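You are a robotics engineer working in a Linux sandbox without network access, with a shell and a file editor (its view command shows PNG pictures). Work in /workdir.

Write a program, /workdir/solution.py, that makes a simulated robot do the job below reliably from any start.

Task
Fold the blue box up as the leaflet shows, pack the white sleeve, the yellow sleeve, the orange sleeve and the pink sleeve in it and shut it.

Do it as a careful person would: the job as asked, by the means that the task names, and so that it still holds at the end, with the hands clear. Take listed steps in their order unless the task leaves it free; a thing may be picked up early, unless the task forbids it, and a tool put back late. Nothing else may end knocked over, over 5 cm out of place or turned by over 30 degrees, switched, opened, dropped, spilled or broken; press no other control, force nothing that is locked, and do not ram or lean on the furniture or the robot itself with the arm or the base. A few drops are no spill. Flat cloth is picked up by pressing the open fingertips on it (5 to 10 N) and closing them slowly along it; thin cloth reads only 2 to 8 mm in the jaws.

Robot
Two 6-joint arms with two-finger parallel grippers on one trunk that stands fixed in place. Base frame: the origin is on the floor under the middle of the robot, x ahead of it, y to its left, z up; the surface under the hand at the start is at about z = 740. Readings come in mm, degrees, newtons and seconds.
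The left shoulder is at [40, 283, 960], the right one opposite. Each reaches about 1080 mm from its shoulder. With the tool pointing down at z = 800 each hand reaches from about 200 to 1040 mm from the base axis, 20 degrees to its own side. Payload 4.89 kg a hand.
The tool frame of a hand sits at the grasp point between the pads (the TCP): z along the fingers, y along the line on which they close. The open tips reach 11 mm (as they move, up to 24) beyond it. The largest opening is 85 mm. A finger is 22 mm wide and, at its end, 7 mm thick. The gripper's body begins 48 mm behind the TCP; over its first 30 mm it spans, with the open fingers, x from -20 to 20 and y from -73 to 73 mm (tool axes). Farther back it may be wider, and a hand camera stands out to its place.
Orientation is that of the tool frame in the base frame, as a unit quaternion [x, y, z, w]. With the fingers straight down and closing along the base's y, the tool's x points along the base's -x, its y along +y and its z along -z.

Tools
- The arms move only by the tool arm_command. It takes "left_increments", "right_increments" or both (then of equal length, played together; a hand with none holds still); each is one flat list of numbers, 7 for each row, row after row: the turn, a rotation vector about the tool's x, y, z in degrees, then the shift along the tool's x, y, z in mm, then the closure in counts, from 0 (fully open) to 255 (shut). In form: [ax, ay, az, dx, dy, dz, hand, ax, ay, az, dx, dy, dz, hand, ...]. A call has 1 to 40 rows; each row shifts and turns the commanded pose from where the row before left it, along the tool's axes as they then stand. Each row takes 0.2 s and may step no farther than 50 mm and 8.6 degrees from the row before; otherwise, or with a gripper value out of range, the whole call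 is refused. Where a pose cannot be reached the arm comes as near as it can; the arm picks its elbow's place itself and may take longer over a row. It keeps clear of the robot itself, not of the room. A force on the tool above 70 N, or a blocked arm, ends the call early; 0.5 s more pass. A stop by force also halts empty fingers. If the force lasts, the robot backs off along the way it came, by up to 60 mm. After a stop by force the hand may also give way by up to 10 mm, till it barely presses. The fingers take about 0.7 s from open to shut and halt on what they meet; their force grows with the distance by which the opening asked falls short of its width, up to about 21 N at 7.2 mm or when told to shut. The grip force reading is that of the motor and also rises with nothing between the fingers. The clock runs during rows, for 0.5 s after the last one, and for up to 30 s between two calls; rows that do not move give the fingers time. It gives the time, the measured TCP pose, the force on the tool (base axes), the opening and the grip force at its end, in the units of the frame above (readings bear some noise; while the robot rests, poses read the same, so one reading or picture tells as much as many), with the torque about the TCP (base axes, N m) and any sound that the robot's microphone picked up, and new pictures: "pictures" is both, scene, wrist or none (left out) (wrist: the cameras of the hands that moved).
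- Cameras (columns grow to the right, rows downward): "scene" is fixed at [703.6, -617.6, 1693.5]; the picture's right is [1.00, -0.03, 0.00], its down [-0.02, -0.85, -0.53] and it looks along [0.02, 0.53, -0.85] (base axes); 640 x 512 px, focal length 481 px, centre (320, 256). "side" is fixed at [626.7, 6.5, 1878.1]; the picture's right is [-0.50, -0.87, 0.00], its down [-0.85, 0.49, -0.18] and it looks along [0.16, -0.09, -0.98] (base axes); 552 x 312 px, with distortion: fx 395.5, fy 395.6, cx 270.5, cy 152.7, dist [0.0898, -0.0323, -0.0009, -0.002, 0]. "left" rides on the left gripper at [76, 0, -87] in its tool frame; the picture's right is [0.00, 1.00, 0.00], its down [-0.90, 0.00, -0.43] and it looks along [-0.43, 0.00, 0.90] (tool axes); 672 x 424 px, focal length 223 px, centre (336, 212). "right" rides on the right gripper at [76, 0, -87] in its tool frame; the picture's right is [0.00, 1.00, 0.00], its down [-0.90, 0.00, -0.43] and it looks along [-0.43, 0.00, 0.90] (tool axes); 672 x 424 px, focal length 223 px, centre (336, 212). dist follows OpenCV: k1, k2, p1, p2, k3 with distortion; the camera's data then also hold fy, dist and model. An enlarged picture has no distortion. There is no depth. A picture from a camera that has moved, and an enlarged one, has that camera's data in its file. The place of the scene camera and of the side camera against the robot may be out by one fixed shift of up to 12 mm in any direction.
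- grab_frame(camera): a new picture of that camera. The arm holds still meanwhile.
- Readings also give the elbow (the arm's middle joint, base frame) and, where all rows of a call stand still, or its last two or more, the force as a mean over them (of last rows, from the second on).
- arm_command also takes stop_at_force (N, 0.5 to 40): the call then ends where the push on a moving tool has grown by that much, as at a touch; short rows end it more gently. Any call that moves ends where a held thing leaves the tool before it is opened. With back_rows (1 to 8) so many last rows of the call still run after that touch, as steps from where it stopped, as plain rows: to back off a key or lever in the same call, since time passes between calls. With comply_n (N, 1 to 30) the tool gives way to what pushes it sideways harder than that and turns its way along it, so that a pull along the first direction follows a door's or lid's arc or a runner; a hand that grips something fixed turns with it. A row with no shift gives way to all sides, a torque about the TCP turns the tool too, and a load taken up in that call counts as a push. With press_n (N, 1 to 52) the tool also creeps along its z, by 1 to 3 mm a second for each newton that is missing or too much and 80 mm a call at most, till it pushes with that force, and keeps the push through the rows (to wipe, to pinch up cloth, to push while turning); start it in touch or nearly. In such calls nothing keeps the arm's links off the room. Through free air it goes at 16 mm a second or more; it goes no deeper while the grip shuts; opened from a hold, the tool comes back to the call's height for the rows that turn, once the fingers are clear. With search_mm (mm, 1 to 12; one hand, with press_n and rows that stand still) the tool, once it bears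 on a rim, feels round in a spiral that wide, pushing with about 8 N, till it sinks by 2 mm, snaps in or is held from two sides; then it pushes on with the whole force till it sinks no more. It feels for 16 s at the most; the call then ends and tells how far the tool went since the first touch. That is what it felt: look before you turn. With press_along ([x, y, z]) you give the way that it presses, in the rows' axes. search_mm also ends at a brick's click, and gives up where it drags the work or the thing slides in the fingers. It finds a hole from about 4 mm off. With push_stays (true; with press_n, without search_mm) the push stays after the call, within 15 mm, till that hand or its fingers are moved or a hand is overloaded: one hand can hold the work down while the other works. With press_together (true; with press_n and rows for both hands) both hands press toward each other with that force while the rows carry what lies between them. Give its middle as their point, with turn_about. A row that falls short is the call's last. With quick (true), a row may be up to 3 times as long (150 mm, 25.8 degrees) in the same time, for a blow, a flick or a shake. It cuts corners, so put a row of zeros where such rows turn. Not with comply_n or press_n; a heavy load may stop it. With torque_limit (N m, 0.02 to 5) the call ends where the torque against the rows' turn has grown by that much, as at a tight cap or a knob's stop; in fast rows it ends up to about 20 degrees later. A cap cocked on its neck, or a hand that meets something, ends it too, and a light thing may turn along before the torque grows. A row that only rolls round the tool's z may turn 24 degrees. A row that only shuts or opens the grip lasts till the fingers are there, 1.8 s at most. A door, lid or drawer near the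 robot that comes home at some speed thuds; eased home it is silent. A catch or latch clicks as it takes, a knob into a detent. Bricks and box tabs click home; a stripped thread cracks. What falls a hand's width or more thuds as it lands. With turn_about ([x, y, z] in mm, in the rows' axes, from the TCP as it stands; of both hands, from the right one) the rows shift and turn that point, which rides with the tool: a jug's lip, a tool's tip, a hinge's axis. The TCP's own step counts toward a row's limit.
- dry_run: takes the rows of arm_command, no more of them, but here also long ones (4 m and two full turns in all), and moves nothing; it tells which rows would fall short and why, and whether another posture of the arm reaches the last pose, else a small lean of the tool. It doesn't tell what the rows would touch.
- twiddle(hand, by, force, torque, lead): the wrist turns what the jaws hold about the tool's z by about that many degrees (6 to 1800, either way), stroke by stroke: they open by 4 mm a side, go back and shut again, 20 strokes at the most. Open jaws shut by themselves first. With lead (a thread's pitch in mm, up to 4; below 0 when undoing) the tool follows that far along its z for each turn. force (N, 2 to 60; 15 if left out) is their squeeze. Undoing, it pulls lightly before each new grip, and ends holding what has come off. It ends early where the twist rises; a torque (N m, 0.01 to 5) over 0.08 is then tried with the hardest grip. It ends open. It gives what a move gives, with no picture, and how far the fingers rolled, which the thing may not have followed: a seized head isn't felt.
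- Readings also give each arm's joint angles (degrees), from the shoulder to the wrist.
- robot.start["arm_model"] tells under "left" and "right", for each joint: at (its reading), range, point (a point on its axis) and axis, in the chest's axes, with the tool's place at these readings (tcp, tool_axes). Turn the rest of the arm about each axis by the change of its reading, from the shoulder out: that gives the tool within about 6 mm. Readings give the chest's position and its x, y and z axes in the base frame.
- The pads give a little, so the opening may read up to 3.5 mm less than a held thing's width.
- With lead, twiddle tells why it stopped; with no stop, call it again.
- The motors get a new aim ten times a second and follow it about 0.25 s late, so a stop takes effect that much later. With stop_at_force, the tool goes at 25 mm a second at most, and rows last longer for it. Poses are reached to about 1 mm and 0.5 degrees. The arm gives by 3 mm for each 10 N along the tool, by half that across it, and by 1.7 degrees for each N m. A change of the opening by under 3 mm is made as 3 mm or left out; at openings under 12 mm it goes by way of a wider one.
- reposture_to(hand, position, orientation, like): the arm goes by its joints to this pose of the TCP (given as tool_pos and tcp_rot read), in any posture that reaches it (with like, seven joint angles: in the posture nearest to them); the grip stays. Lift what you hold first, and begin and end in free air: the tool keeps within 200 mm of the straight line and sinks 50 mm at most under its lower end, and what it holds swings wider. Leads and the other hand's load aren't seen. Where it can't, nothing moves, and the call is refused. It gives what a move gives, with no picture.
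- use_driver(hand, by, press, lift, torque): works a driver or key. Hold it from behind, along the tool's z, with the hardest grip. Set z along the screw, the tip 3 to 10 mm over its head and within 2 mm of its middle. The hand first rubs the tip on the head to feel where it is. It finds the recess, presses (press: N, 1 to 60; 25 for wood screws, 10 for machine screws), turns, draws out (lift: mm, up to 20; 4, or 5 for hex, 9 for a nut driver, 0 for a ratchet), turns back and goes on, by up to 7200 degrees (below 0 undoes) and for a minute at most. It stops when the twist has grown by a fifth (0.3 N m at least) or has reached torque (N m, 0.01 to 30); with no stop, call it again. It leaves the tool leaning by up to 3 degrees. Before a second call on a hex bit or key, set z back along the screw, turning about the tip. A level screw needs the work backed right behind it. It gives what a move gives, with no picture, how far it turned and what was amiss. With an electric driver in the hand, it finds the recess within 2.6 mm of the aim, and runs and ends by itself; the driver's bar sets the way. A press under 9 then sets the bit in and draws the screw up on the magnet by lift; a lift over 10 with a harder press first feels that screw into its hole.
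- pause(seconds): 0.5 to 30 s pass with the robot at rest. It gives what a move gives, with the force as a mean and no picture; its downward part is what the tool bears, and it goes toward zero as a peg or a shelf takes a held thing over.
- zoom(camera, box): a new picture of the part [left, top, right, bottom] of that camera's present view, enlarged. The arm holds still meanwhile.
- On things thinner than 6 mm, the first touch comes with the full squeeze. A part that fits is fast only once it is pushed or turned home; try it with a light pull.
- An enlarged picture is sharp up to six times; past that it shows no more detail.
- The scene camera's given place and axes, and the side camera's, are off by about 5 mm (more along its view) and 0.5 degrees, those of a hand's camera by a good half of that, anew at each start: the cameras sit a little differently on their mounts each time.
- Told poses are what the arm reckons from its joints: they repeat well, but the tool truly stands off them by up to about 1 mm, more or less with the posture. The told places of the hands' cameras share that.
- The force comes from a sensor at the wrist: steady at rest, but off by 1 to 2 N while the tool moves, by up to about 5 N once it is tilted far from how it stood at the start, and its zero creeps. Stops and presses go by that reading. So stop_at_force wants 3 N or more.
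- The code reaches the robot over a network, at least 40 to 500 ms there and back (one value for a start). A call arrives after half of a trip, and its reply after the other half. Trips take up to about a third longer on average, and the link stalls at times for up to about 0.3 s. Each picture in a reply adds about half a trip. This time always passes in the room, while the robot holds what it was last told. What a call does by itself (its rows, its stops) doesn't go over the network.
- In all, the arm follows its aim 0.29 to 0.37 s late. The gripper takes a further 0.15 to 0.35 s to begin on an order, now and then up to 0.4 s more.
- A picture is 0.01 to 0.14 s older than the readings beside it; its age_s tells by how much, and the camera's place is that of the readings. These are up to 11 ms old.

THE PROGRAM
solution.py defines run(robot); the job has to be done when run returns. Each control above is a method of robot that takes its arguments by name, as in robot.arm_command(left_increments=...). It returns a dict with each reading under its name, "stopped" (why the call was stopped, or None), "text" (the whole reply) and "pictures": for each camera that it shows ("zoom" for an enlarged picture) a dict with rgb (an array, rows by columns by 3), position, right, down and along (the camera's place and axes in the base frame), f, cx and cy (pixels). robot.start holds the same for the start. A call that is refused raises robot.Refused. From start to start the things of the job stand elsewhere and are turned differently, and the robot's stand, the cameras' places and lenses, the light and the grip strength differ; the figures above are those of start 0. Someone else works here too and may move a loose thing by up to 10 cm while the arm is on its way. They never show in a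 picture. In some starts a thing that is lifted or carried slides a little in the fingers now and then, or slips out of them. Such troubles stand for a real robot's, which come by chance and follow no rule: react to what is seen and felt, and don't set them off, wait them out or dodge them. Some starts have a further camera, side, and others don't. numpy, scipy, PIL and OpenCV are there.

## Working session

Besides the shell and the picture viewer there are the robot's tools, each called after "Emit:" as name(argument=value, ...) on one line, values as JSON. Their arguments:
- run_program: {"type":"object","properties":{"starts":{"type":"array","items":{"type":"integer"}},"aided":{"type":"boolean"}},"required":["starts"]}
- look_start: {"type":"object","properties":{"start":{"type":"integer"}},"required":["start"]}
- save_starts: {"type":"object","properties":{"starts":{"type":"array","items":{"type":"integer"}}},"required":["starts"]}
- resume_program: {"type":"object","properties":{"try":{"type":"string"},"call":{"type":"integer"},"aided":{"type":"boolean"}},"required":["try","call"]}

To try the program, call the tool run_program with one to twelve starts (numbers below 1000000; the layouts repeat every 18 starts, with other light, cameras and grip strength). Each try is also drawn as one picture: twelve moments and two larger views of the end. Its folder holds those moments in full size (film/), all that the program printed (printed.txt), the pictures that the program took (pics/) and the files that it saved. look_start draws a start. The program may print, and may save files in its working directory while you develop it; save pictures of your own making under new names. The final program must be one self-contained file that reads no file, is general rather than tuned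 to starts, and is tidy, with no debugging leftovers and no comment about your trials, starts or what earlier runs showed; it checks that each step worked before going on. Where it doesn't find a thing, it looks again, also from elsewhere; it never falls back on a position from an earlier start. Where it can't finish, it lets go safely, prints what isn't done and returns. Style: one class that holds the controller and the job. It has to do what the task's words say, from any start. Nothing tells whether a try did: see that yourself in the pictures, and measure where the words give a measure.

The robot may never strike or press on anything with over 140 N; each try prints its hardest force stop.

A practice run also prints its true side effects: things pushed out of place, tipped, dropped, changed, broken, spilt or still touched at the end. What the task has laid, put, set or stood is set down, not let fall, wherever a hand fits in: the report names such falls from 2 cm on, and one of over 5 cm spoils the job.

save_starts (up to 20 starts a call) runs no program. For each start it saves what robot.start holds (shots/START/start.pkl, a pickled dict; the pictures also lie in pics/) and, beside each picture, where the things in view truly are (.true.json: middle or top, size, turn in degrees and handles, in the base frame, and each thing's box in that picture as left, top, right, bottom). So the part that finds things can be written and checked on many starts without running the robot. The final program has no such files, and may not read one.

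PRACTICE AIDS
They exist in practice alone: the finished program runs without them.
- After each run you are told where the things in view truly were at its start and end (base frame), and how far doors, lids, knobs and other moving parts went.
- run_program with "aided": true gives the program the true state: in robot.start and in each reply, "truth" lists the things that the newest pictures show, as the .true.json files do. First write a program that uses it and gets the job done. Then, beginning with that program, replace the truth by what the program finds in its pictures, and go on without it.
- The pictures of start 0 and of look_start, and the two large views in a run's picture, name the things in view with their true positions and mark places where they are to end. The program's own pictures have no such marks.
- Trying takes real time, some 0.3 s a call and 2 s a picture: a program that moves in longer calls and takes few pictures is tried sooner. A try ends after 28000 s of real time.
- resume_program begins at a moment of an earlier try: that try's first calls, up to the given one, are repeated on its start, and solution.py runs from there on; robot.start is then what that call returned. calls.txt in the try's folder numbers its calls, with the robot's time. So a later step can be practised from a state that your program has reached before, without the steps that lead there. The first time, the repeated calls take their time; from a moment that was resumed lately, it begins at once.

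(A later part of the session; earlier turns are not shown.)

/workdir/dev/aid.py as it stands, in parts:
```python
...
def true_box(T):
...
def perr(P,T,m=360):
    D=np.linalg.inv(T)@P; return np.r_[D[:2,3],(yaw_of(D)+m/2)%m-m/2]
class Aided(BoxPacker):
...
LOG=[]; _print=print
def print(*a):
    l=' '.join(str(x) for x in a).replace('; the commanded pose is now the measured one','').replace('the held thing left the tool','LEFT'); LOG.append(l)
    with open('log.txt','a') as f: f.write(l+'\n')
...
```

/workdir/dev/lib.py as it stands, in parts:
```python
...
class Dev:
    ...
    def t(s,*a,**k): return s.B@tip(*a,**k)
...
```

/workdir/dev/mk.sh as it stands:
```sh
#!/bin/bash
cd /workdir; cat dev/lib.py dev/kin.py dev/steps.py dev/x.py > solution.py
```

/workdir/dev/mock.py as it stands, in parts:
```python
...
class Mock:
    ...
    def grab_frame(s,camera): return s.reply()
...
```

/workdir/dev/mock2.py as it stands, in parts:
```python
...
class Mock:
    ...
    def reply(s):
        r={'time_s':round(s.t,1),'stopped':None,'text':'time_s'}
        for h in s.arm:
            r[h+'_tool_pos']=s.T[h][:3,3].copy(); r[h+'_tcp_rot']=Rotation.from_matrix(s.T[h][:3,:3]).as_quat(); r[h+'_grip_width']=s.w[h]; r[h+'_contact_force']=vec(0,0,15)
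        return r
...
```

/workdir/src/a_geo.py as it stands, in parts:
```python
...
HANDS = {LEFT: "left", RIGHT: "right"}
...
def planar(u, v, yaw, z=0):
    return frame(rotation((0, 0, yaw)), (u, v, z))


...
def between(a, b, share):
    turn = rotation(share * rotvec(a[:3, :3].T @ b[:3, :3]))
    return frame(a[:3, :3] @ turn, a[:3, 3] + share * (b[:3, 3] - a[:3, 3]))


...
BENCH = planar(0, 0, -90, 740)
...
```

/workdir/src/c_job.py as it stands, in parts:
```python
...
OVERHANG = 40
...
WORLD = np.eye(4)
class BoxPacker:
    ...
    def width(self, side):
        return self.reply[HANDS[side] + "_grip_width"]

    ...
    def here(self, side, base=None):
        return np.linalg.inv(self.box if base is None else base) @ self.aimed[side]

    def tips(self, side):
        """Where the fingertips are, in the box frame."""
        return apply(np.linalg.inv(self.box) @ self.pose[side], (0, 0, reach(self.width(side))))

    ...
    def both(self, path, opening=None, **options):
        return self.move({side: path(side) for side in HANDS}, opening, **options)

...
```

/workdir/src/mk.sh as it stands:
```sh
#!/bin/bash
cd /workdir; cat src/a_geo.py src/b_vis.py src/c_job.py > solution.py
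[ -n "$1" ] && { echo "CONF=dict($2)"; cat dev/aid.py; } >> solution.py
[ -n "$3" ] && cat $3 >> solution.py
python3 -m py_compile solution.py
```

Emit:
resume_program(try="044_start14", call=129, aided=true)

```text
start 14: the program ran to its end; ended at 369 s after 39 calls; force stops 0; side effects: dozen box left inner is still touched; picture: runs/046_start14/film.png
truly, at the start (base frame, mm): blue box middle [587.0, -99.0, 741.0], turned -63.0 degrees; white sleeve middle [670.0, 238.0, 762.0], turned 2.0 degrees; blue box inside top [590.0, -97.0, 742.0], turned -63.0 degrees; yellow sleeve middle [552.0, 376.0, 762.0], turned -15.0 degrees; orange sleeve middle [554.0, -431.0, 762.0], turned -6.0 degrees; pink sleeve middle [580.0, -545.0, 762.0], turned -14.0 degrees; blue box left back ear middle [617.0, 81.0, 741.0], turned to 0.0 degrees (shut 90.0, open 0.0); blue box left lid wing middle [726.0, 116.0, 741.0], turned to 0.0 degrees (shut 90.0, open 0.0); blue box left inner wall middle [491.0, 89.0, 741.0], turned to 0.0 degrees (shut 90.0, open 0.0); blue box left wall top middle [506.0, 60.0, 741.0], turned to 0.0 degrees (shut 90.0, open 0.0); blue box left outer wall middle [521.0, 30.0, 741.0], turned to 0.0 degrees (shut 90.0, open 0.0); blue box back wall middle [684.0, -49.0, 741.0], turned to -0.0 degrees (shut 90.0, open 0.0); blue box lid middle [781.0, -1.0, 741.0], turned to -0.0 degrees (shut 90.0, open 0.0); blue box right inner wall middle [682.0, -287.0, 741.0], turned to 0.0 degrees (shut 90.0, open 0.0); blue box tuck flap middle [875.0, 47.0, 741.0], turned to -0.0 degrees (shut 90.0, open 0.0); blue box right front ear middle [557.0, -279.0, 741.0], turned to -0.0 degrees (shut 90.0, open 0.0)
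truly, at the end (base frame, mm): blue box middle [497.0, -142.0, 741.0], turned -83.0 degrees; white sleeve middle [742.0, 283.0, 762.0], turned 0.0 degrees; blue box inside top [501.0, -141.0, 742.0], turned -83.0 degrees; yellow sleeve middle [552.0, 376.0, 762.0], turned -15.0 degrees; orange sleeve middle [554.0, -431.0, 762.0], turned -6.0 degrees; pink sleeve middle [580.0, -545.0, 762.0], turned -14.0 degrees; blue box left inner wall middle [474.0, 48.0, 784.0], turned to 1.1 degrees (shut 90.0, open 0.0); blue box left wall top middle [476.0, 32.0, 755.0], turned to 49.3 degrees (shut 90.0, open 0.0); blue box front wall middle [414.0, -152.0, 771.0], turned to 79.6 degrees (shut 90.0, open 0.0); blue box back wall middle [584.0, -131.0, 771.0], turned to 74.2 degrees (shut 90.0, open 0.0); blue box left outer wall middle [479.0, 1.0, 747.0], turned to 10.9 degrees (shut 90.0, open 0.0); blue box left front ear middle [435.0, -35.0, 776.0], turned to 85.7 degrees (shut 90.0, open 0.0); blue box left back ear middle [535.0, -23.0, 779.0], turned to 85.8 degrees (shut 90.0, open 0.0); blue box lid middle [604.0, -128.0, 877.0], turned to 7.2 degrees (shut 90.0, open 0.0); blue box right back ear middle [564.0, -249.0, 779.0], turned to 83.9 degrees (shut 90.0, open 0.0); blue box right outer wall middle [515.0, -285.0, 741.0], turned to 0.1 degrees (shut 90.0, open 0.0)
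truly, parts that move: blue box left back ear turns from 90 (shut) to 0 (open) degrees: 0 at the start, 0 to 86.4 on the way, 85.8 at the end; blue box left lid wing turns from 90 (shut) to 0 (open) degrees: 0 at the start, 0 to 0.1 on the way, 0.1 at the end; blue box left inner wall turns from 90 (shut) to 0 (open) degrees: 0 at the start, 0 to 8.5 on the way, 1.1 at the end; blue box left wall top turns from 90 (shut) to 0 (open) degrees: 0 at the start, 0 to 87.8 on the way, 49.3 at the end; blue box left outer wall turns from 90 (shut) to 0 (open) degrees: 0 at the start, -0.2 to 45.2 on the way, 10.9 at the end; blue box back wall turns from 90 (shut) to 0 (open) degrees: -0 at the start, -0 to 91.3 on the way, 74.2 at the end; blue box lid turns from 90 (shut) to 0 (open) degrees: -0 at the start, -0 to 8.4 on the way, 7.2 at the end; blue box right inner wall turns from 90 (shut) to 0 (open) degrees: 0 at the start, 0 to 0 on the way, -0 at the end
             ~~~~^^^^^^^^  File "solution.py", line 1098, in roll_side_wall    self.seat_tabs(side)    ~~~~~~~~~~~~~~^^^^^^  File "solution.py", line 1113, in seat_tabs    raise RuntimeError("the inner wall does not close on the outer one")RuntimeError: the inner wall does not close on the outer one
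```

```bash
cd /workdir && cat runs/046*/log.txt | cut -c1-200
```

```text
state from /workdir/runs/044_start14/state.pkl stage 9
9 roll the left wall in 302.1
  [303] ! stopped in row 3 (right hand): LEFT
  [305] lift_off:682 r bac 64 fro 73 inn 0 | d [ 1.5  0.4 -0.1] tip [ 44.4   5.5 131.2] w 50.2 F [ 0. -1. -1.] H [ 0. -1.  0.]
  [305] lift_off:682 r bac 64 fro 73 inn 0 | d [ 1.5  0.4 -0.1] tip [ 44.4   5.5 131.2] w 50.2 F [ 0. -1. -1.] H [ 0. -1.  0.]
  [311] hold_ears:708 r fro 73 bac 64 inn 0 | d [ 1.5  0.4 -0.1] tip [113.6  -0.2  84. ] w 84.8 F [ 0. -0. -1.] H [ 0. -1.  0.]
  [340] hold_ears:709 r fro 91 bac 87 | d [1.6 2.1 0.6] tip [113.3  -2.7  53.5] w 34.0 F [ 1. -1.  5.] H [ 0. -1. -0.]
  [343] bear_down:675 r fro 91 bac 88 | d [1.6 2.1 0.6] tip [113.3  -3.   52.3] w 35.3 F [ 2. -3. 12.] H [-0. -1. -0.]
  [345] look:793 l fro 91 bac 91 | d [1.6 2.1 0.6] tip [-165.   -10.1  217.9] w 0.0 F [ 0. -1.  0.] H [ 2. -1. 12.]
  [346] box [ 16. 481.   4.] err [-0.   0.2  0.2] outL ?35 
  [352] roll_side:1087 l top 49 inn 0 out 36 feL 89 | d [-0.2 -0.1 -0.3] tip [-213.6   -1.2   33.7] w 68.6 F [-1. -3.  1.] H [ 2. -1. 15.]
  [356] roll_side:1088 l top 55 inn 2 out 45 beL 86 fro 80 feL 86 bac 76 | d [68.   1.2  0.8] tip [-174.1    1.1   57.6] w 68.0 F [-1. -3.  1.] H [ 1. -0.  0.]
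  [359] roll_side:1090 l inn 2 top 54 out 45 fro 80 beL 86 feL 86 bac 76 | d [68.2  1.2  0.7] tip [-169.5    1.3   63.7] w 51.5 F [-1. -3.  1.] H [ 1. -0.  0.]
  [365] roll_side:1093 l inn 8 top 88 out -0 fro 80 bac 74 beL 86 feL 86 | d [104.5   4.8   2.5] tip [-206.5    4.8   19.6] w 21.4 F [ 1. -5. 20.] H [ 1. -0.  0.]
  [366] seat_tabs:1110 l inn 2 top 57 fro 80 bac 74 out 7 feL 86 beL 86 | d [126.2   7.5   3. ] tip [-237.8    4.8   23.8] w 20.8 F [ 1. -0. -0.] H [ 1. -0.  0.]
  [369] seat_tabs:1111 l inn 1 top 49 fro 80 bac 74 out 11 feL 86 beL 86 | d [126.2   7.5   3. ] tip [-237.8    4.7   23.6] w 4.0 F [ 1. -1.  0.] H [ 1. -0.  0.]
t s.attempt(*S[s.stage]): break                                          ~~~~~~~~~^^^^^^^^^^^^^  File "solution.py", line 1485, in attempt    if CONF.get('once'): a[0](*a[1:]); return True            
```

```bash
cd /workdir && cat > dev/x1.py <<'E'
def run(robot):
    s=Aided(robot); r=robot.grab_frame(camera='scene'); s.box,_=true_box({t['name']:t for t in r['truth']})
    goal=planar(0,s.edge+OVERHANG,0); F=lambda g:np.linalg.inv(BENCH)[:3,:3]@s.reply[HANDS[g]+'_contact_force']
    print(perr(s.box,WORLD),*[x for g in HANDS for x in (s.tips(g),F(g),s.width(g))])
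    held={g:s.here(g) for g in HANDS}
    for share in np.linspace(0,1,7):
        s.both(lambda g:between(s.box,goal,share)@held[g],base=WORLD)
        print(*[x for g in HANDS for x in (s.tips(g),F(g),s.width(g))],s.reply['left_joint angles'])
    _print('\n'.join(LOG))
E
src/mk.sh aid "state=('044_start3',2)" dev/x1.py
```

```text
(no output)
```

Emit:
resume_program(try="044_start3", call=61, aided=true)

```text
start 3: the program ran to its end; ended at 115 s after 8 calls; force stops 0; side effects: dozen box right side is still touched; dozen box left side is still touched; picture: runs/047_start3/film.png
truly, at the start (base frame, mm): blue box middle [682.0, -28.0, 741.0], turned -140.0 degrees; white sleeve middle [601.0, 242.0, 762.0], turned 55.0 degrees; blue box inside top [685.0, -31.0, 742.0], turned -140.0 degrees; yellow sleeve middle [661.0, 439.0, 762.0], turned 72.0 degrees; orange sleeve middle [590.0, -322.0, 762.0], turned -10.0 degrees; pink sleeve middle [627.0, -528.0, 762.0], turned -110.0 degrees; blue box right back ear middle [639.0, -205.0, 741.0], turned to 0.0 degrees (shut 90.0, open 0.0); blue box right lid wing middle [726.0, -281.0, 741.0], turned to 0.0 degrees (shut 90.0, open 0.0); blue box right inner wall middle [521.0, -164.0, 741.0], turned to 0.0 degrees (shut 90.0, open 0.0); blue box right wall top middle [546.0, -142.0, 741.0], turned to 0.0 degrees (shut 90.0, open 0.0); blue box right outer wall middle [571.0, -121.0, 741.0], turned to 0.0 degrees (shut 90.0, open 0.0); blue box left front ear middle [724.0, 149.0, 741.0], turned to -0.0 degrees (shut 90.0, open 0.0); blue box back wall middle [753.0, -112.0, 741.0], turned to -0.0 degrees (shut 90.0, open 0.0); blue box front wall middle [612.0, 56.0, 741.0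], turned to 0.0 degrees (shut 90.0, open 0.0); blue box lid middle [822.0, -195.0, 741.0], turned to 0.0 degrees (shut 90.0, open 0.0); blue box right front ear middle [500.0, -40.0, 741.0], turned to -0.0 degrees (shut 90.0, open 0.0)
truly, at the end (base frame, mm): blue box middle [525.0, 2.0, 741.0], turned -91.0 degrees; white sleeve middle [768.0, 308.0, 762.0], turned -30.0 degrees; blue box inside top [529.0, 2.0, 742.0], turned -91.0 degrees; yellow sleeve middle [661.0, 439.0, 762.0], turned 72.0 degrees; orange sleeve middle [704.0, -403.0, 762.0], turned -30.0 degrees; pink sleeve middle [627.0, -528.0, 762.0], turned -110.0 degrees; blue box left outer wall middle [528.0, 146.0, 741.0], turned to -0.1 degrees (shut 90.0, open 0.0); blue box right outer wall middle [522.0, -143.0, 741.0], turned to -0.1 degrees (shut 90.0, open 0.0); blue box right wall top middle [522.0, -176.0, 741.0], turned to 0.9 degrees (shut 90.0, open 0.0); blue box left wall top middle [528.0, 180.0, 741.0], turned to 1.2 degrees (shut 90.0, open 0.0); blue box right inner wall middle [521.0, -209.0, 741.0], turned to -0.0 degrees (shut 90.0, open 0.0); blue box left inner wall middle [529.0, 212.0, 742.0], turned to -0.1 degrees (shut 90.0, open 0.0); blue box right back ear middle [630.0, -147.0, 741.0], turned to 0.0 degrees (shut 90.0, open 0.0); blue box left back ear middle [636.0, 147.0, 741.0], turned to 0.0 degrees (shut 90.0, open 0.0); blue box left front ear middle [420.0, 150.0, 741.0], turned to 0.0 degrees (shut 90.0, open 0.0); blue box right front ear middle [414.0, -143.0, 741.0], turned to 0.1 degrees (shut 90.0, open 0.0)
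truly, parts that move: blue box right back ear turns from 90 (shut) to 0 (open) degrees: 0 at the start, 0 to 0 on the way, 0 at the end; blue box right lid wing turns from 90 (shut) to 0 (open) degrees: 0 at the start, 0 to 0 on the way, 0 at the end; blue box right inner wall turns from 90 (shut) to 0 (open) degrees: 0 at the start, 0 to 0 on the way, -0 at the end; blue box right wall top turns from 90 (shut) to 0 (open) degrees: 0 at the start, 0 to 0.9 on the way, 0.9 at the end; blue box right outer wall turns from 90 (shut) to 0 (open) degrees: 0 at the start, -0.1 to 0 on the way, -0.1 at the end; blue box left front ear turns from 90 (shut) to 0 (open) degrees: -0 at the start, -0 to -0 on the way, 0 at the end; blue box back wall turns from 90 (shut) to 0 (open) degrees: -0 at the start, -0 to -0 on the way, -0 at the end; blue box front wall turns from 90 (shut) to 0 (open) degrees: 0 at the start, 0 to 0 on the way, 0 at the end
[ -4.  534.3  -4.8] [-144.3   28.8    1.3] [-1.6 -4.3 21.3] 20.4 [145.5  29.3   1.3] [ 1.5 -5.1 24.7] 20.7
[-144.3   28.8    1.3] [-1.7 -4.4 21.3] 20.4 [145.5  29.4   1.3] [ 1.5 -5.  24.8] 20.7 [14.8, 32.7, 0.0, 109.9, 142.7, 90.0, 10.0]
[-144.3   28.7    1.3] [-1.2  6.1 18.3] 20.4 [145.5  29.5   1.4] [-0.8 -6.1 25.6] 20.4 [15.0, 32.6, 0.0, 110.2, 143.5, 90.4, 10.6]
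[-144.    25.2    0.8] [-1.1  8.7 18.1] 20.4 [146.   29.7   1.6] [-0.4 -3.4 24.7] 20.4 [14.9, 32.3, 0.0, 110.8, 143.8, 90.2, 11.7]
[-143.7   20.2    1.3] [-0.4  8.7 16.9] 20.0 [146.2  29.9   1.6] [-1.2 -3.6 25. ] 20.4 [15.1, 31.8, 0.0, 111.7, 144.4, 90.1, 12.6]
[-143.2   16.8    1.4] [-1.3  9.1 17.2] 20.4 [146.1  29.9   1.6] [ 0.3 -1.9 25. ] 20.4 [15.2, 31.6, 0.0, 112.2, 144.6, 90.2, 13.6]
[-142.6   11.8    1.2] [-2.4  9.1 17.8] 20.4 [146.8  29.7   1.4] [-0.1 -1.7 24.3] 20.4 [15.3, 31.2, 0.0, 112.9, 144.8, 90.2, 14.6]
[-142.4    7.8    1.1] [-1.3  8.  18.3] 20.4 [147.   29.7   1.4] [-1.6  1.  23.2] 20.4 [15.5, 30.9, 0.0, 113.5, 145.2, 90.2, 15.5]
```

```bash
cd /workdir && wc -l src/* dev/aid.py && cat src/a_geo.py
```

```text
  184 src/a_geo.py
  346 src/b_vis.py
  820 src/c_job.py
    5 src/mk.sh
  156 dev/aid.py
 1511 total
"""Fold a mailer box from its flat blank, pack four sleeves in it and shut it.

Lengths are in mm, angles in degrees. All places are given in the bench frame or the box frame.
The bench frame lies on the table top, with u to the robot's right, v ahead and z up. The box
frame lies under the middle of the box's floor, with v toward the lid. The box is worked with
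its front toward the robot, so one sign names both a side of the box and the hand that serves it.
"""
import re
from types import SimpleNamespace

import cv2
import numpy as np
from scipy.optimize import least_squares, linear_sum_assignment
from scipy.spatial.transform import Rotation

LEFT, RIGHT = -1, 1
HANDS = {LEFT: "left", RIGHT: "right"}
UP = np.array([0.0, 0.0, 1.0])
NEAR = (0, -1, 0)


# ------------------------------------------------------------------ poses

def vec(*values):
    return np.array(values, float)


def unit(v):
    return np.asarray(v, float) / np.linalg.norm(v)


def frame(axes=np.eye(3), origin=(0, 0, 0)):
    pose = np.eye(4)
    pose[:3, :3], pose[:3, 3] = axes, origin
    return pose


def rotation(rotvec):
    return Rotation.from_rotvec(np.radians(rotvec)).as_matrix()


def rotvec(axes):
    return np.degrees(Rotation.from_matrix(axes).as_rotvec())


def planar(u, v, yaw, z=0):
    return frame(rotation((0, 0, yaw)), (u, v, z))


def yaw_of(pose):
    return np.degrees(np.arctan2(pose[1, 0], pose[0, 0]))


def apply(pose, points):
    return np.asarray(points, float) @ pose[:3, :3].T + pose[:3, 3]


def moved(pose, u=0, v=0, z=0):
    return frame(pose[:3, :3], pose[:3, 3] + (u, v, z))


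def between(a, b, share):
    turn = rotation(share * rotvec(a[:3, :3].T @ b[:3, :3]))
    return frame(a[:3, :3] @ turn, a[:3, 3] + share * (b[:3, 3] - a[:3, 3]))


def apart(a, b):
    """Distance and angle between two poses."""
    return np.linalg.norm(a[:3, 3] - b[:3, 3]), np.linalg.norm(rotvec(a[:3, :3].T @ b[:3, :3]))


def span(first, last, step=7):
    return np.linspace(first, last, int(np.ceil(abs(last - first) / step)) + 1)


BENCH = planar(0, 0, -90, 740)


# ------------------------------------------------------------------ the gripper

FULL_OPENING = 85.2


def aim(fingers, camera):
    """Tool axes with the fingers along one direction and the camera toward another."""
    z = unit(fingers)
    x = unit(camera - z * (z @ camera))
    return np.column_stack([x, np.cross(z, x), z])


def lean(du=0, dv=0, camera=NEAR):
    """Tool axes pointing down, with the wrist leaning toward (du, dv)."""
    return aim((-du, -dv, -1), camera)


def reach(opening):
    """How far the fingertips stand beyond the TCP."""
    return np.sqrt(57.5 ** 2 - (opening / 2 - 5.7) ** 2) - 33


def tips_at(point, axes, opening=0):
    return frame(axes, point - axes[:, 2] * reach(opening))


def vantage(eye, target):
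    """The tool pose whose camera stands at eye and sees the target clear of the fingers."""
    sight = unit(vec(*target) - eye)
    ahead = unit(sight * (1, 1, 0))
    tilt = np.arccos(-sight[2]) - np.radians(12)
    axes = aim(ahead * np.sin(tilt) - UP * np.cos(tilt), -ahead)
    return frame(axes, eye - axes @ (76, 0, -87))


# ------------------------------------------------------------------ the box and the sleeves

CARD = 1.5
SLEEVE = vec(132, 44, 44)


def blank():
    """Each panel's parent, a point on its crease, its way out from there, and its outline."""
    def strip(u, v0, v1):
        return [(-u, v0), (u, v0), (u, v1), (-u, v1)]

    flap = [(101, 294.9), (101, 330), (98, 341), (90, 349), (79, 352)]
    notch = [(15, -140.5), (10, -132), (0, -128.5), (-10, -132), (-15, -140.5)]
    ear = [(111, 81), (182, 81), (185, 84), (185, 123), (160, 135.5), (111, 139.5)]
    wing = [(105, 291), (159, 272), (159, 208), (147, 182), (133, 160), (120, 147), (105, 142)]
    panels = {
        "floor": (None, None, None, strip(113.2, -78.3, 78.3)),
        "front": ("floor", (0, -78.3), (0, -1),
                  [(-111, -78.3), (111, -78.3), (111, -140.5), *notch, (-111, -140.5)]),
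        "back": ("floor", (0, 78.3), (0, 1), strip(111, 78.3, 140.5)),
        "lid": ("back", (0, 140.5), (0, 1), strip(105, 140.5, 294.9)),
        "flap": ("lid", (0, 294.9), (0, 1), flap + [(-u, v) for u, v in flap[::-1]]),
    }
    for side in HANDS:
        for name, parent, crease, outline in (
                ("front ear", "front", 111, [(u, -v) for u, v in ear]),
                ("back ear", "back", 111, ear),
                ("outer", "floor", 113.2, [(113.2, -78.5), (175.2, -78.5), (175.2, 78.5), (113.2, 78.5)]),
                ("top", ("outer", side), 175.2, [(175.2, -78), (180.1, -78), (180.1, 78), (175.2, 78)]),
                ("inner", ("top", side), 180.1, [(180.1, -76), (240.5, -73.5), (240.5, 73.5), (180.1, 76)]),
                ("wing", "lid", 105, wing)):
            panels[name, side] = (parent, (side * crease, 0), (side, 0), [(side * u, v) for u, v in outline])
    return panels


PANELS = blank()


def fold(angles):
    """Where each panel of the flat blank gets to, in the box frame, with its creases so bent."""
    poses = {}
    for name, (parent, crease, way, _) in PANELS.items():
        if parent is None:
            poses[name] = frame(origin=(0, 0, CARD / 2))
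        else:
            axes = rotation(angles.get(name, 0) * vec(way[1], -way[0], 0))
            poses[name] = poses[parent] @ frame(axes, vec(*crease, 0) - axes @ vec(*crease, 0))
    return poses


def poke(panel, spot, angles, axes, depth=0, gap=0, face=-1):
    """The pose in which shut fingers touch a spot of a panel's outer (-1) or inner (1) face.

    With depth, the tips go on past the spot, so that the panel rides on the fingers' flank.
    """
    pose = fold(angles)[panel]
    point, normal, wrist = apply(pose, (*spot, 0)), face * pose[:3, 2], -axes[:, 2]
    if depth:
        point = point - depth * unit(wrist - normal * max(0, wrist @ normal))
    half_width = 11 * abs(axes[:, 0] @ normal) + 7 * abs(axes[:, 1] @ normal)
    return tips_at(point + normal * (CARD / 2 + gap + half_width), axes)


def outline(panel):
    return np.array([(u, v, 0) for u, v in PANELS[panel][3]], float)


def rectangle(pose, length, width):
    return apply(pose, np.array([(-1, -1, 0), (1, -1, 0), (1, 1, 0), (-1, 1, 0)]) * (length / 2, width / 2, 0))
```

```bash
cd /workdir && cat src/b_vis.py
```

```text
# ------------------------------------------------------------------ pictures

BLUE = np.float32([-1, 0.5, 0.5])


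def make_view(hand, picture, mount):
    """A hand camera's picture as log colours and blueness, with the camera's pose."""
    axes = Rotation.from_matrix(np.column_stack([picture[k] for k in ("right", "down", "along")]))
    rgb = cv2.GaussianBlur(np.asarray(picture["rgb"], np.float32), (0, 0), 0.6)
    colour, value = np.log(rgb + 6), rgb.max(axis=2)
    return SimpleNamespace(
        hand=hand, colour=colour, blueness=colour @ BLUE, dark=value < 0.27 * np.percentile(value, 75),
        pose=np.linalg.inv(BENCH) @ frame(axes.as_matrix(), picture["position"]) @ mount,
        f=picture["f"], centre=vec(picture["cx"], picture["cy"]) - 0.5, card=None, table=None)


def project(view, points, pose=None):
    pose = view.pose if pose is None else pose
    local = (points - pose[:3, 3]) @ pose[:3, :3]
    return view.f * local[..., :2] / np.maximum(local[..., 2:], 1) + view.centre


def sample(image, pixels):
    """The image's values at these pixels, NaN beyond its border."""
    flat = np.clip(pixels, -9, 9999).reshape(-1, 2).astype(np.float32)
    grid = np.pad(flat, ((0, 512 - len(flat) % 512), (0, 0))).reshape(-1, 512, 2)
    values = cv2.remap(image, grid, None, cv2.INTER_LINEAR, borderValue=(np.nan,) * 4)
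    return values.reshape(-1, *image.shape[2:])[:len(flat)].reshape(pixels.shape[:-1] + image.shape[2:])


def mean(values, axis=None, default=np.nan):
    """The mean of those values that are known."""
    count = np.isfinite(values).sum(axis)
    return np.where(count > 0, np.nansum(values, axis) / np.maximum(count, 1), default)


def lattice(*axes):
    return np.stack(np.meshgrid(*axes, indexing="ij"), axis=-1)


CELL = 4
MAP = lattice(np.arange(-760, 760, CELL), np.arange(340, 1100, CELL), [0.0])[:, :, 0]


def learn_colours(views):
    """The log colours of the table and of the card, which fill most of the bench's middle."""
    middle = MAP[(np.abs(MAP[..., 0]) < 450) & (np.abs(MAP[..., 1] - 730) < 190)]
    colours = np.vstack([sample(np.where(view.dark[..., None], np.float32("nan"), view.colour), project(view, middle))
                         for view in views])
    colours = colours[np.isfinite(colours[:, 0])]
    card = colours @ BLUE > np.mean(np.percentile(colours @ BLUE, [10, 97]))
    return np.median(colours[~card], axis=0), np.median(colours[card], axis=0)


def mark_card(view, table, card):
    """Adds the map that is 1 on the card and -1 off it. All maps become NaN on the black grippers."""
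    low, high = table @ BLUE, card @ BLUE
    share = np.float32((view.blueness - low) / (high - low))
    view.table, view.card = table, np.clip((share - 0.66) / 0.12, -1, 1)
    black = np.uint8(view.dark & (cv2.blur(share, (5, 5)) < 0.72))
    black = cv2.dilate(cv2.erode(black, np.ones((7, 7), np.uint8)), np.ones((13, 13), np.uint8)) > 0
    for image in (view.colour, view.blueness, view.card):
        image[black] = np.nan


def climb(score, pose, grids, axes=(0, 1, 5)):
    """The best pose near the given one, over ever finer grids of (range, step) for each axis.

    Axes 0 to 2 are shifts along the pose's own axes, 3 to 5 are turns about them.
    """
    for grid in grids:
        offsets = lattice(*[np.arange(-extent, extent + step / 2, step) for extent, step in grid])
        twists = np.zeros((offsets[..., 0].size, 6))
        twists[:, axes] = offsets.reshape(len(twists), -1)
        changes = np.tile(np.eye(4), (len(twists), 1, 1))
        changes[:, :3, :3], changes[:, :3, 3] = rotation(twists[:, 3:]), twists[:, :3]
        poses = pose @ changes
        scores = np.concatenate([score(poses[i:i + 2000]) for i in range(0, len(poses), 2000)])
        pose = poses[np.argmax(scores)]
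    return pose, scores.max()


def place(poses, points):
    """The points as they lie in each of many poses."""
    return np.einsum("nij,...j->n...i", poses[:, :3, :3], points) + poses[:, :3, 3].reshape(
        -1, *[1] * (points.ndim - 1), 3)


# ------------------------------------------------------------------ finding the box

def silhouette(view, box, panels):
    mask = np.zeros(view.card.shape, np.uint8)
    for name, pose in panels.items():
        pixels = np.clip(project(view, apply(box @ pose, outline(name))), -9999, 9999)
        cv2.fillPoly(mask, [np.round(pixels * 16).astype(np.int32)], 1, shift=4)
    return mask


def overlap(views, box, angles):
    """How well the box's silhouette covers the card in the pictures."""
    panels = fold(angles)
    return sum(np.nansum(view.card[silhouette(view, box, panels) > 0]) for view in views)


def search_box(views, box, angles, extent, turn):
    """The box's rough pose, within this distance and angle of the given one."""
    spots = lattice(np.arange(-234, 240, 26.0), np.arange(-130, 352, 26.0), [0.0]).reshape(-1, 3)
    points = np.vstack([
        apply(pose, spots[[cv2.pointPolygonTest(np.float32(PANELS[name][3]), tuple(spot[:2]), False) > 0
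                           for spot in spots]])
        for name, pose in fold(angles).items()])

    def score(poses):
        return sum(np.nansum(sample(view.card, project(view, place(poses, points))), axis=1) for view in views)

    return climb(score, box, [((extent, 30), (extent, 30), (turn, 10)),
                              ((30, 10), (30, 10), (12, 3)), ((9, 3), (9, 3), (3, 1))])[0]


def rim(name):
    """Points along a panel's outline, and the outward direction at each."""
    corners = outline(name)
    turning = np.sign(cv2.contourArea(np.float32(corners[:, :2]), oriented=True))
    points, normals = [], []
    for a, b in zip(corners, np.roll(corners, -1, axis=0)):
        count = int(np.linalg.norm(b - a) / 7)
        points += [a + (b - a) * (i + 0.5) / count for i in range(count)]
        normals += [turning * np.cross(unit(b - a), UP)] * count
    return np.array(points), np.array(normals)


RIMS = {name: rim(name) for name in PANELS}


def match_outline(view, box, angles, search):
    """Pairs the box's silhouette with the nearest borders of the card in a picture.

    Gives, for each panel, its points, the pixels found and the directions of search; and how
    many points of the silhouette are in sight.
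    """
    panels = fold(angles)
    mask = silhouette(view, box, panels).astype(np.float32)
    steps = np.arange(-search - 2, search + 2.1, 0.5)
    matches, in_sight = {}, 0
    for name, (points, normals) in RIMS.items():
        pose = box @ panels[name]
        points = points + UP * CARD / 2 * np.sign((view.pose[:3, 3] - pose[:3, 3]) @ pose[:3, 2])
        pixels = project(view, apply(pose, points))
        along = project(view, apply(pose, points + np.cross(normals, UP))) - pixels
        out = along[:, ::-1] * (1, -1) / (np.linalg.norm(along, axis=1, keepdims=True) + 1e-9)
        out *= np.sign(np.sum((project(view, apply(pose, points + normals)) - pixels) * out, axis=1))[:, None]
        free = (sample(mask, pixels + 3 * out) == 0) & (sample(mask, pixels + 5 * out) == 0)
        free &= np.isfinite(sample(view.card, pixels + 3 * out) + sample(view.card, pixels - 3 * out))
        if not free.any():
            continue
        points, pixels, out = points[free], pixels[free], out[free]
        lines = pixels[:, None] + steps[:, None] * out[:, None]
        card, blueness = sample(view.card, lines), sample(view.blueness, lines)
        border = (card[:, :-8] > 0) & (card[:, 8:] < 0)
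        drop = np.where(border, blueness[:, :-8] - blueness[:, 8:], 0)
        best = np.argmax(drop * (1 - 0.4 * np.abs(steps[4:-4]) / search), axis=1)
        rows, window = np.arange(len(best))[:, None], best[:, None] + np.arange(9)
        profile = blueness[rows, window]
        share = (profile - profile[:, -1:]) / np.maximum(profile[:, :1] - profile[:, -1:], 1e-3)
        offset = steps[best] + 0.5 * (np.clip(share, 0, 1).sum(axis=1) - 0.5)
        found = (drop.max(axis=1) > 0) & np.isfinite(offset)
        matches[name] = points[found], (pixels + offset[:, None] * out)[found], out[found]
        in_sight += len(points)
    return matches, in_sight


def fit_box(views, box, angles, leeway, calibrate=False):
    """Fits the box's pose, the angles named in leeway and, if asked, the cameras' mounts.

    Gives the pose, the angles, each camera's correction and the share of the outline that fits.
    """
    names = list(leeway)
    hands = sorted({view.hand for view in views}) if calibrate else []
    scale = vec(20, 20, 8, *leeway.values(), *[0.3, 0.3, 0.3, 3, 3, 3] * len(hands), 0.5)

    def unpack(x):
        x = x * scale
        mounts = x[3 + len(names):-1].reshape(-1, 6)
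        return (box @ planar(*x[:3]), {**angles, **{n: angles.get(n, 0) + d for n, d in zip(names, x[3:])}},
                {hand: frame(rotation(m[:3]), m[3:]) for hand, m in zip(hands, mounts)}, x[-1])

    def misfit(x):
        pose, bent, mounts, swell = unpack(x)
        panels = fold(bent)
        errors = [np.zeros(0)]
        for view, (matches, _) in zip(views, pairs):
            camera = view.pose @ mounts.get(view.hand, np.eye(4))
            errors += [np.sum((project(view, apply(pose @ panels[name], points), camera) - pixels) * out, axis=1)
                       + swell for name, (points, pixels, out) in matches.items()]
        return np.concatenate(errors)

    def residuals(x):
        errors = misfit(x) / (search / 4)
        return np.r_[0.25 * search * np.sign(errors) * np.sqrt(np.log1p(errors ** 2)), x]

    x = np.zeros(len(scale))
    for search in (12, 8, 5, 3):
        pose, bent, mounts, _ = unpack(x)
        pairs = [match_outline(SimpleNamespace(**{**vars(view), "pose": view.pose @ mounts.get(view.hand, np.eye(4))}),
                               pose, bent, search) for view in views]
        x = least_squares(residuals, x, max_nfev=12, x_scale=1.0, diff_step=None).x
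    share = np.sum(np.abs(misfit(x)) < 1.5) / max(40, sum(count for _, count in pairs))
    return (*unpack(x)[:3], share)


# ------------------------------------------------------------------ finding the table and the sleeves

CHROMA = np.float32([[1, 0], [-1, -1], [0, 1]])
TINTS = {"white": (-0.25, 0.35), "yellow": (-0.2, -0.5), "orange": (0.3, -0.4), "pink": (0.1, 0.65)}


def find_table(views):
    """The table's front edge (v) and its left and right edges (u)."""
    def edge(lines, across):
        drops = []
        for view in views:
            colour = sample(view.colour, project(view, lines))
            off = np.linalg.norm((colour - view.table) @ CHROMA, axis=-1)
            off[sample(view.card, project(view, lines)) > -1] = np.nan
            off[(lines[..., across] - view.pose[across, 3]) * (lines[-1, 0, across] - lines[0, 0, across]) < 0] = np.nan
            drops.append(np.minimum(off[6:], 0.5) - np.minimum(off[:-6], 0.5))
        drops = np.hstack(drops)
        drops = np.nansum(drops, axis=1) / (np.isfinite(drops).sum(axis=1) + 10)
        peak = np.argmax(drops)
        weights = np.maximum(drops - drops[peak] / 2, 0) * (np.abs(np.arange(len(drops)) - peak) < 8)
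        return weights @ lines[3:-3, 0, across] / weights.sum() if drops[peak] > 0.1 else lines[-1, 0, across]

    front = edge(lattice(np.arange(-480, 481, 8.0), np.arange(640, 320, -1.0), [0.0])[:, :, 0].swapaxes(0, 1), 1)
    return [front] + [
        edge(lattice(side * np.arange(400, 700, 1.0), front + np.arange(20, 450, 6.0), [0.0])[:, :, 0], 0)
        for side in HANDS]


def strangeness(view):
    """0 where a picture shows table or card, up to 1 where it shows something else."""
    change = view.colour - view.table
    tint = np.linalg.norm(change @ CHROMA, axis=-1)
    glare = change.mean(axis=-1)
    return (np.clip(np.maximum((tint - 0.08) / 0.14, (glare - 0.25) / 0.2), 0, 1) * (view.card < 0)
            + 0 * tint).astype(np.float32)


def sleeve_edges():
    """A sleeve's edges in stretches: their points, and the normals of the faces that meet there."""
    stretches, faces = [], []
    for axis, pieces in ((0, 4), (1, 1), (2, 1)):
        others = np.delete(np.eye(3), axis, axis=0)
        for signs in ((-1, -1), (-1, 1), (1, -1), (1, 1)):
            for share in np.linspace(-0.46, 0.46, 7 * pieces).reshape(pieces, 7):
                stretches.append((share[:, None] * np.eye(3)[axis] + signs @ others / 2) * SLEEVE)
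                faces.append(others * np.array(signs)[:, None])
    return np.array(stretches), np.array(faces)


EDGES, EDGE_FACES = sleeve_edges()


def edge_score(views, pose, width, top_only=False):
    """A score for poses near this one: how clearly the colour steps across the sleeve's edges."""
    plans = []
    for view in views:
        sight = apply(np.linalg.inv(pose), view.pose[:3, 3]) - EDGES[:, 3]
        facing = np.einsum("efi,ei->ef", EDGE_FACES, sight) / np.linalg.norm(sight, axis=1)[:, None]
        upper = EDGE_FACES[:, 1, 2] > 0
        keep = upper if top_only else facing.max(axis=1) > 0.12
        pixels = project(view, apply(pose, EDGES[keep]))
        along = pixels[:, -1] - pixels[:, 0]
        across = along[:, ::-1] * (1, -1) / (np.linalg.norm(along, axis=1, keepdims=True) + 1e-9)
        image = cv2.GaussianBlur(view.colour, (0, 0), width / 2)
        plans.append((view, image, EDGES[keep], across[:, None] * width))

    def score(poses):
        strengths = []
        for view, image, points, across in plans:
            pixels = project(view, place(poses, points))
            step = mean(sample(image, pixels + across) - sample(image, pixels - across), axis=2)
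            size = np.hypot(np.linalg.norm(step @ CHROMA, axis=-1), 0.4 * step.mean(axis=-1))
            strengths.append(size / (size + 0.25))
        strengths = np.hstack(strengths)
        return np.nansum(strengths, axis=1) / (np.isfinite(strengths).sum(axis=1) + 3)
    return score


def fit_sleeve(views, pose, extent=12, top_only=False):
    """A lying sleeve's exact pose and how clearly it shows."""
    pose, _ = climb(edge_score(views, pose, 3, top_only), pose, [((extent, 3), (extent, 3), (12, 3))])
    return climb(edge_score(views, pose, 1.3, top_only), pose,
                 [((3, 1), (3, 1), (3, 1)), ((0.8, 0.4), (0.8, 0.4), (0.8, 0.4))])


def tint_of(views, pose):
    """A sleeve's colour against the table's, from the faces in sight."""
    inside = apply(pose, lattice(np.linspace(-55, 55, 12), np.linspace(-17, 17, 5), [-17, 0, 17]).reshape(-1, 3))
    tints = np.vstack([(sample(view.colour, project(view, inside)) - view.table) @ CHROMA for view in views])
    return np.nanmedian(tints, axis=0) if np.isfinite(tints).any() else np.zeros(2)


def find_sleeves(views, region, most):
    """The poses and tints of the sleeves whose middles lie in a region of the map, best first."""
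    slices = np.array([sample(strange, project(view, MAP + UP * z))
                       for view in views for strange in [strangeness(view)] for z in (3, 41)])
    solid = np.float32(mean(slices, axis=0, default=0) ** 2)
    offsets = lattice(*[np.arange(-22, 23) * CELL] * 2, [0.0])[:, :, 0]
    yaws = np.arange(0, 180, 10)
    fits = []
    for yaw in yaws:
        beyond = (np.abs(apply(planar(0, 0, -yaw), offsets)) - SLEEVE / 2)[..., :2].max(axis=-1)
        inner, ring = beyond < 0, (beyond > 4) & (beyond < 18)
        fits.append(cv2.filter2D(solid, -1, inner / inner.sum() - ring / ring.sum()))
    fit, turn = np.max(fits, axis=0) * region, np.argmax(fits, axis=0)
    found = []
    for _ in range(most + 3):
        cell = np.unravel_index(np.argmax(fit), fit.shape)
        if fit[cell] < 0.2:
            break
        pose, clarity = fit_sleeve(views, planar(*MAP[cell][:2], yaws[turn[cell]], SLEEVE[2] / 2))
        if clarity > 0.3 and all(apart(pose, other)[0] > 40 for _, other in found):
            found.append((clarity + fit[cell], pose))
        fit[np.linalg.norm(MAP - MAP[cell], axis=-1) < 15] = 0
        fit[(np.abs(apply(np.linalg.inv(pose), MAP))[..., :2] < SLEEVE[:2] / 2 + 18).all(axis=-1)] = 0
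    return [(pose, tint_of(views, pose), q) for q, pose in sorted(found, key=lambda f: -f[0])[:most]]


def distance_map(polygons):
    """How far each cell of the map is from the nearest of these polygons."""
    free = np.ones(MAP.shape[:2], np.uint8)
    for polygon in polygons:
        cv2.fillPoly(free, [np.round(map_pixels(polygon)).astype(np.int32)], 0)
    return cv2.distanceTransform(free, cv2.DIST_L2, 5) * CELL


def map_pixels(points):
    return (points - MAP[0, 0])[..., 1::-1] / CELL


def room(distances, poses):
    """The least distance on that map from a sleeve in each of these poses."""
    footprint = lattice(np.linspace(-0.5, 0.5, 9), [-0.5, 0, 0.5], [0.0]).reshape(-1, 3) * SLEEVE
    return np.nan_to_num(sample(distances, map_pixels(place(poses, footprint)))).min(axis=1)
```

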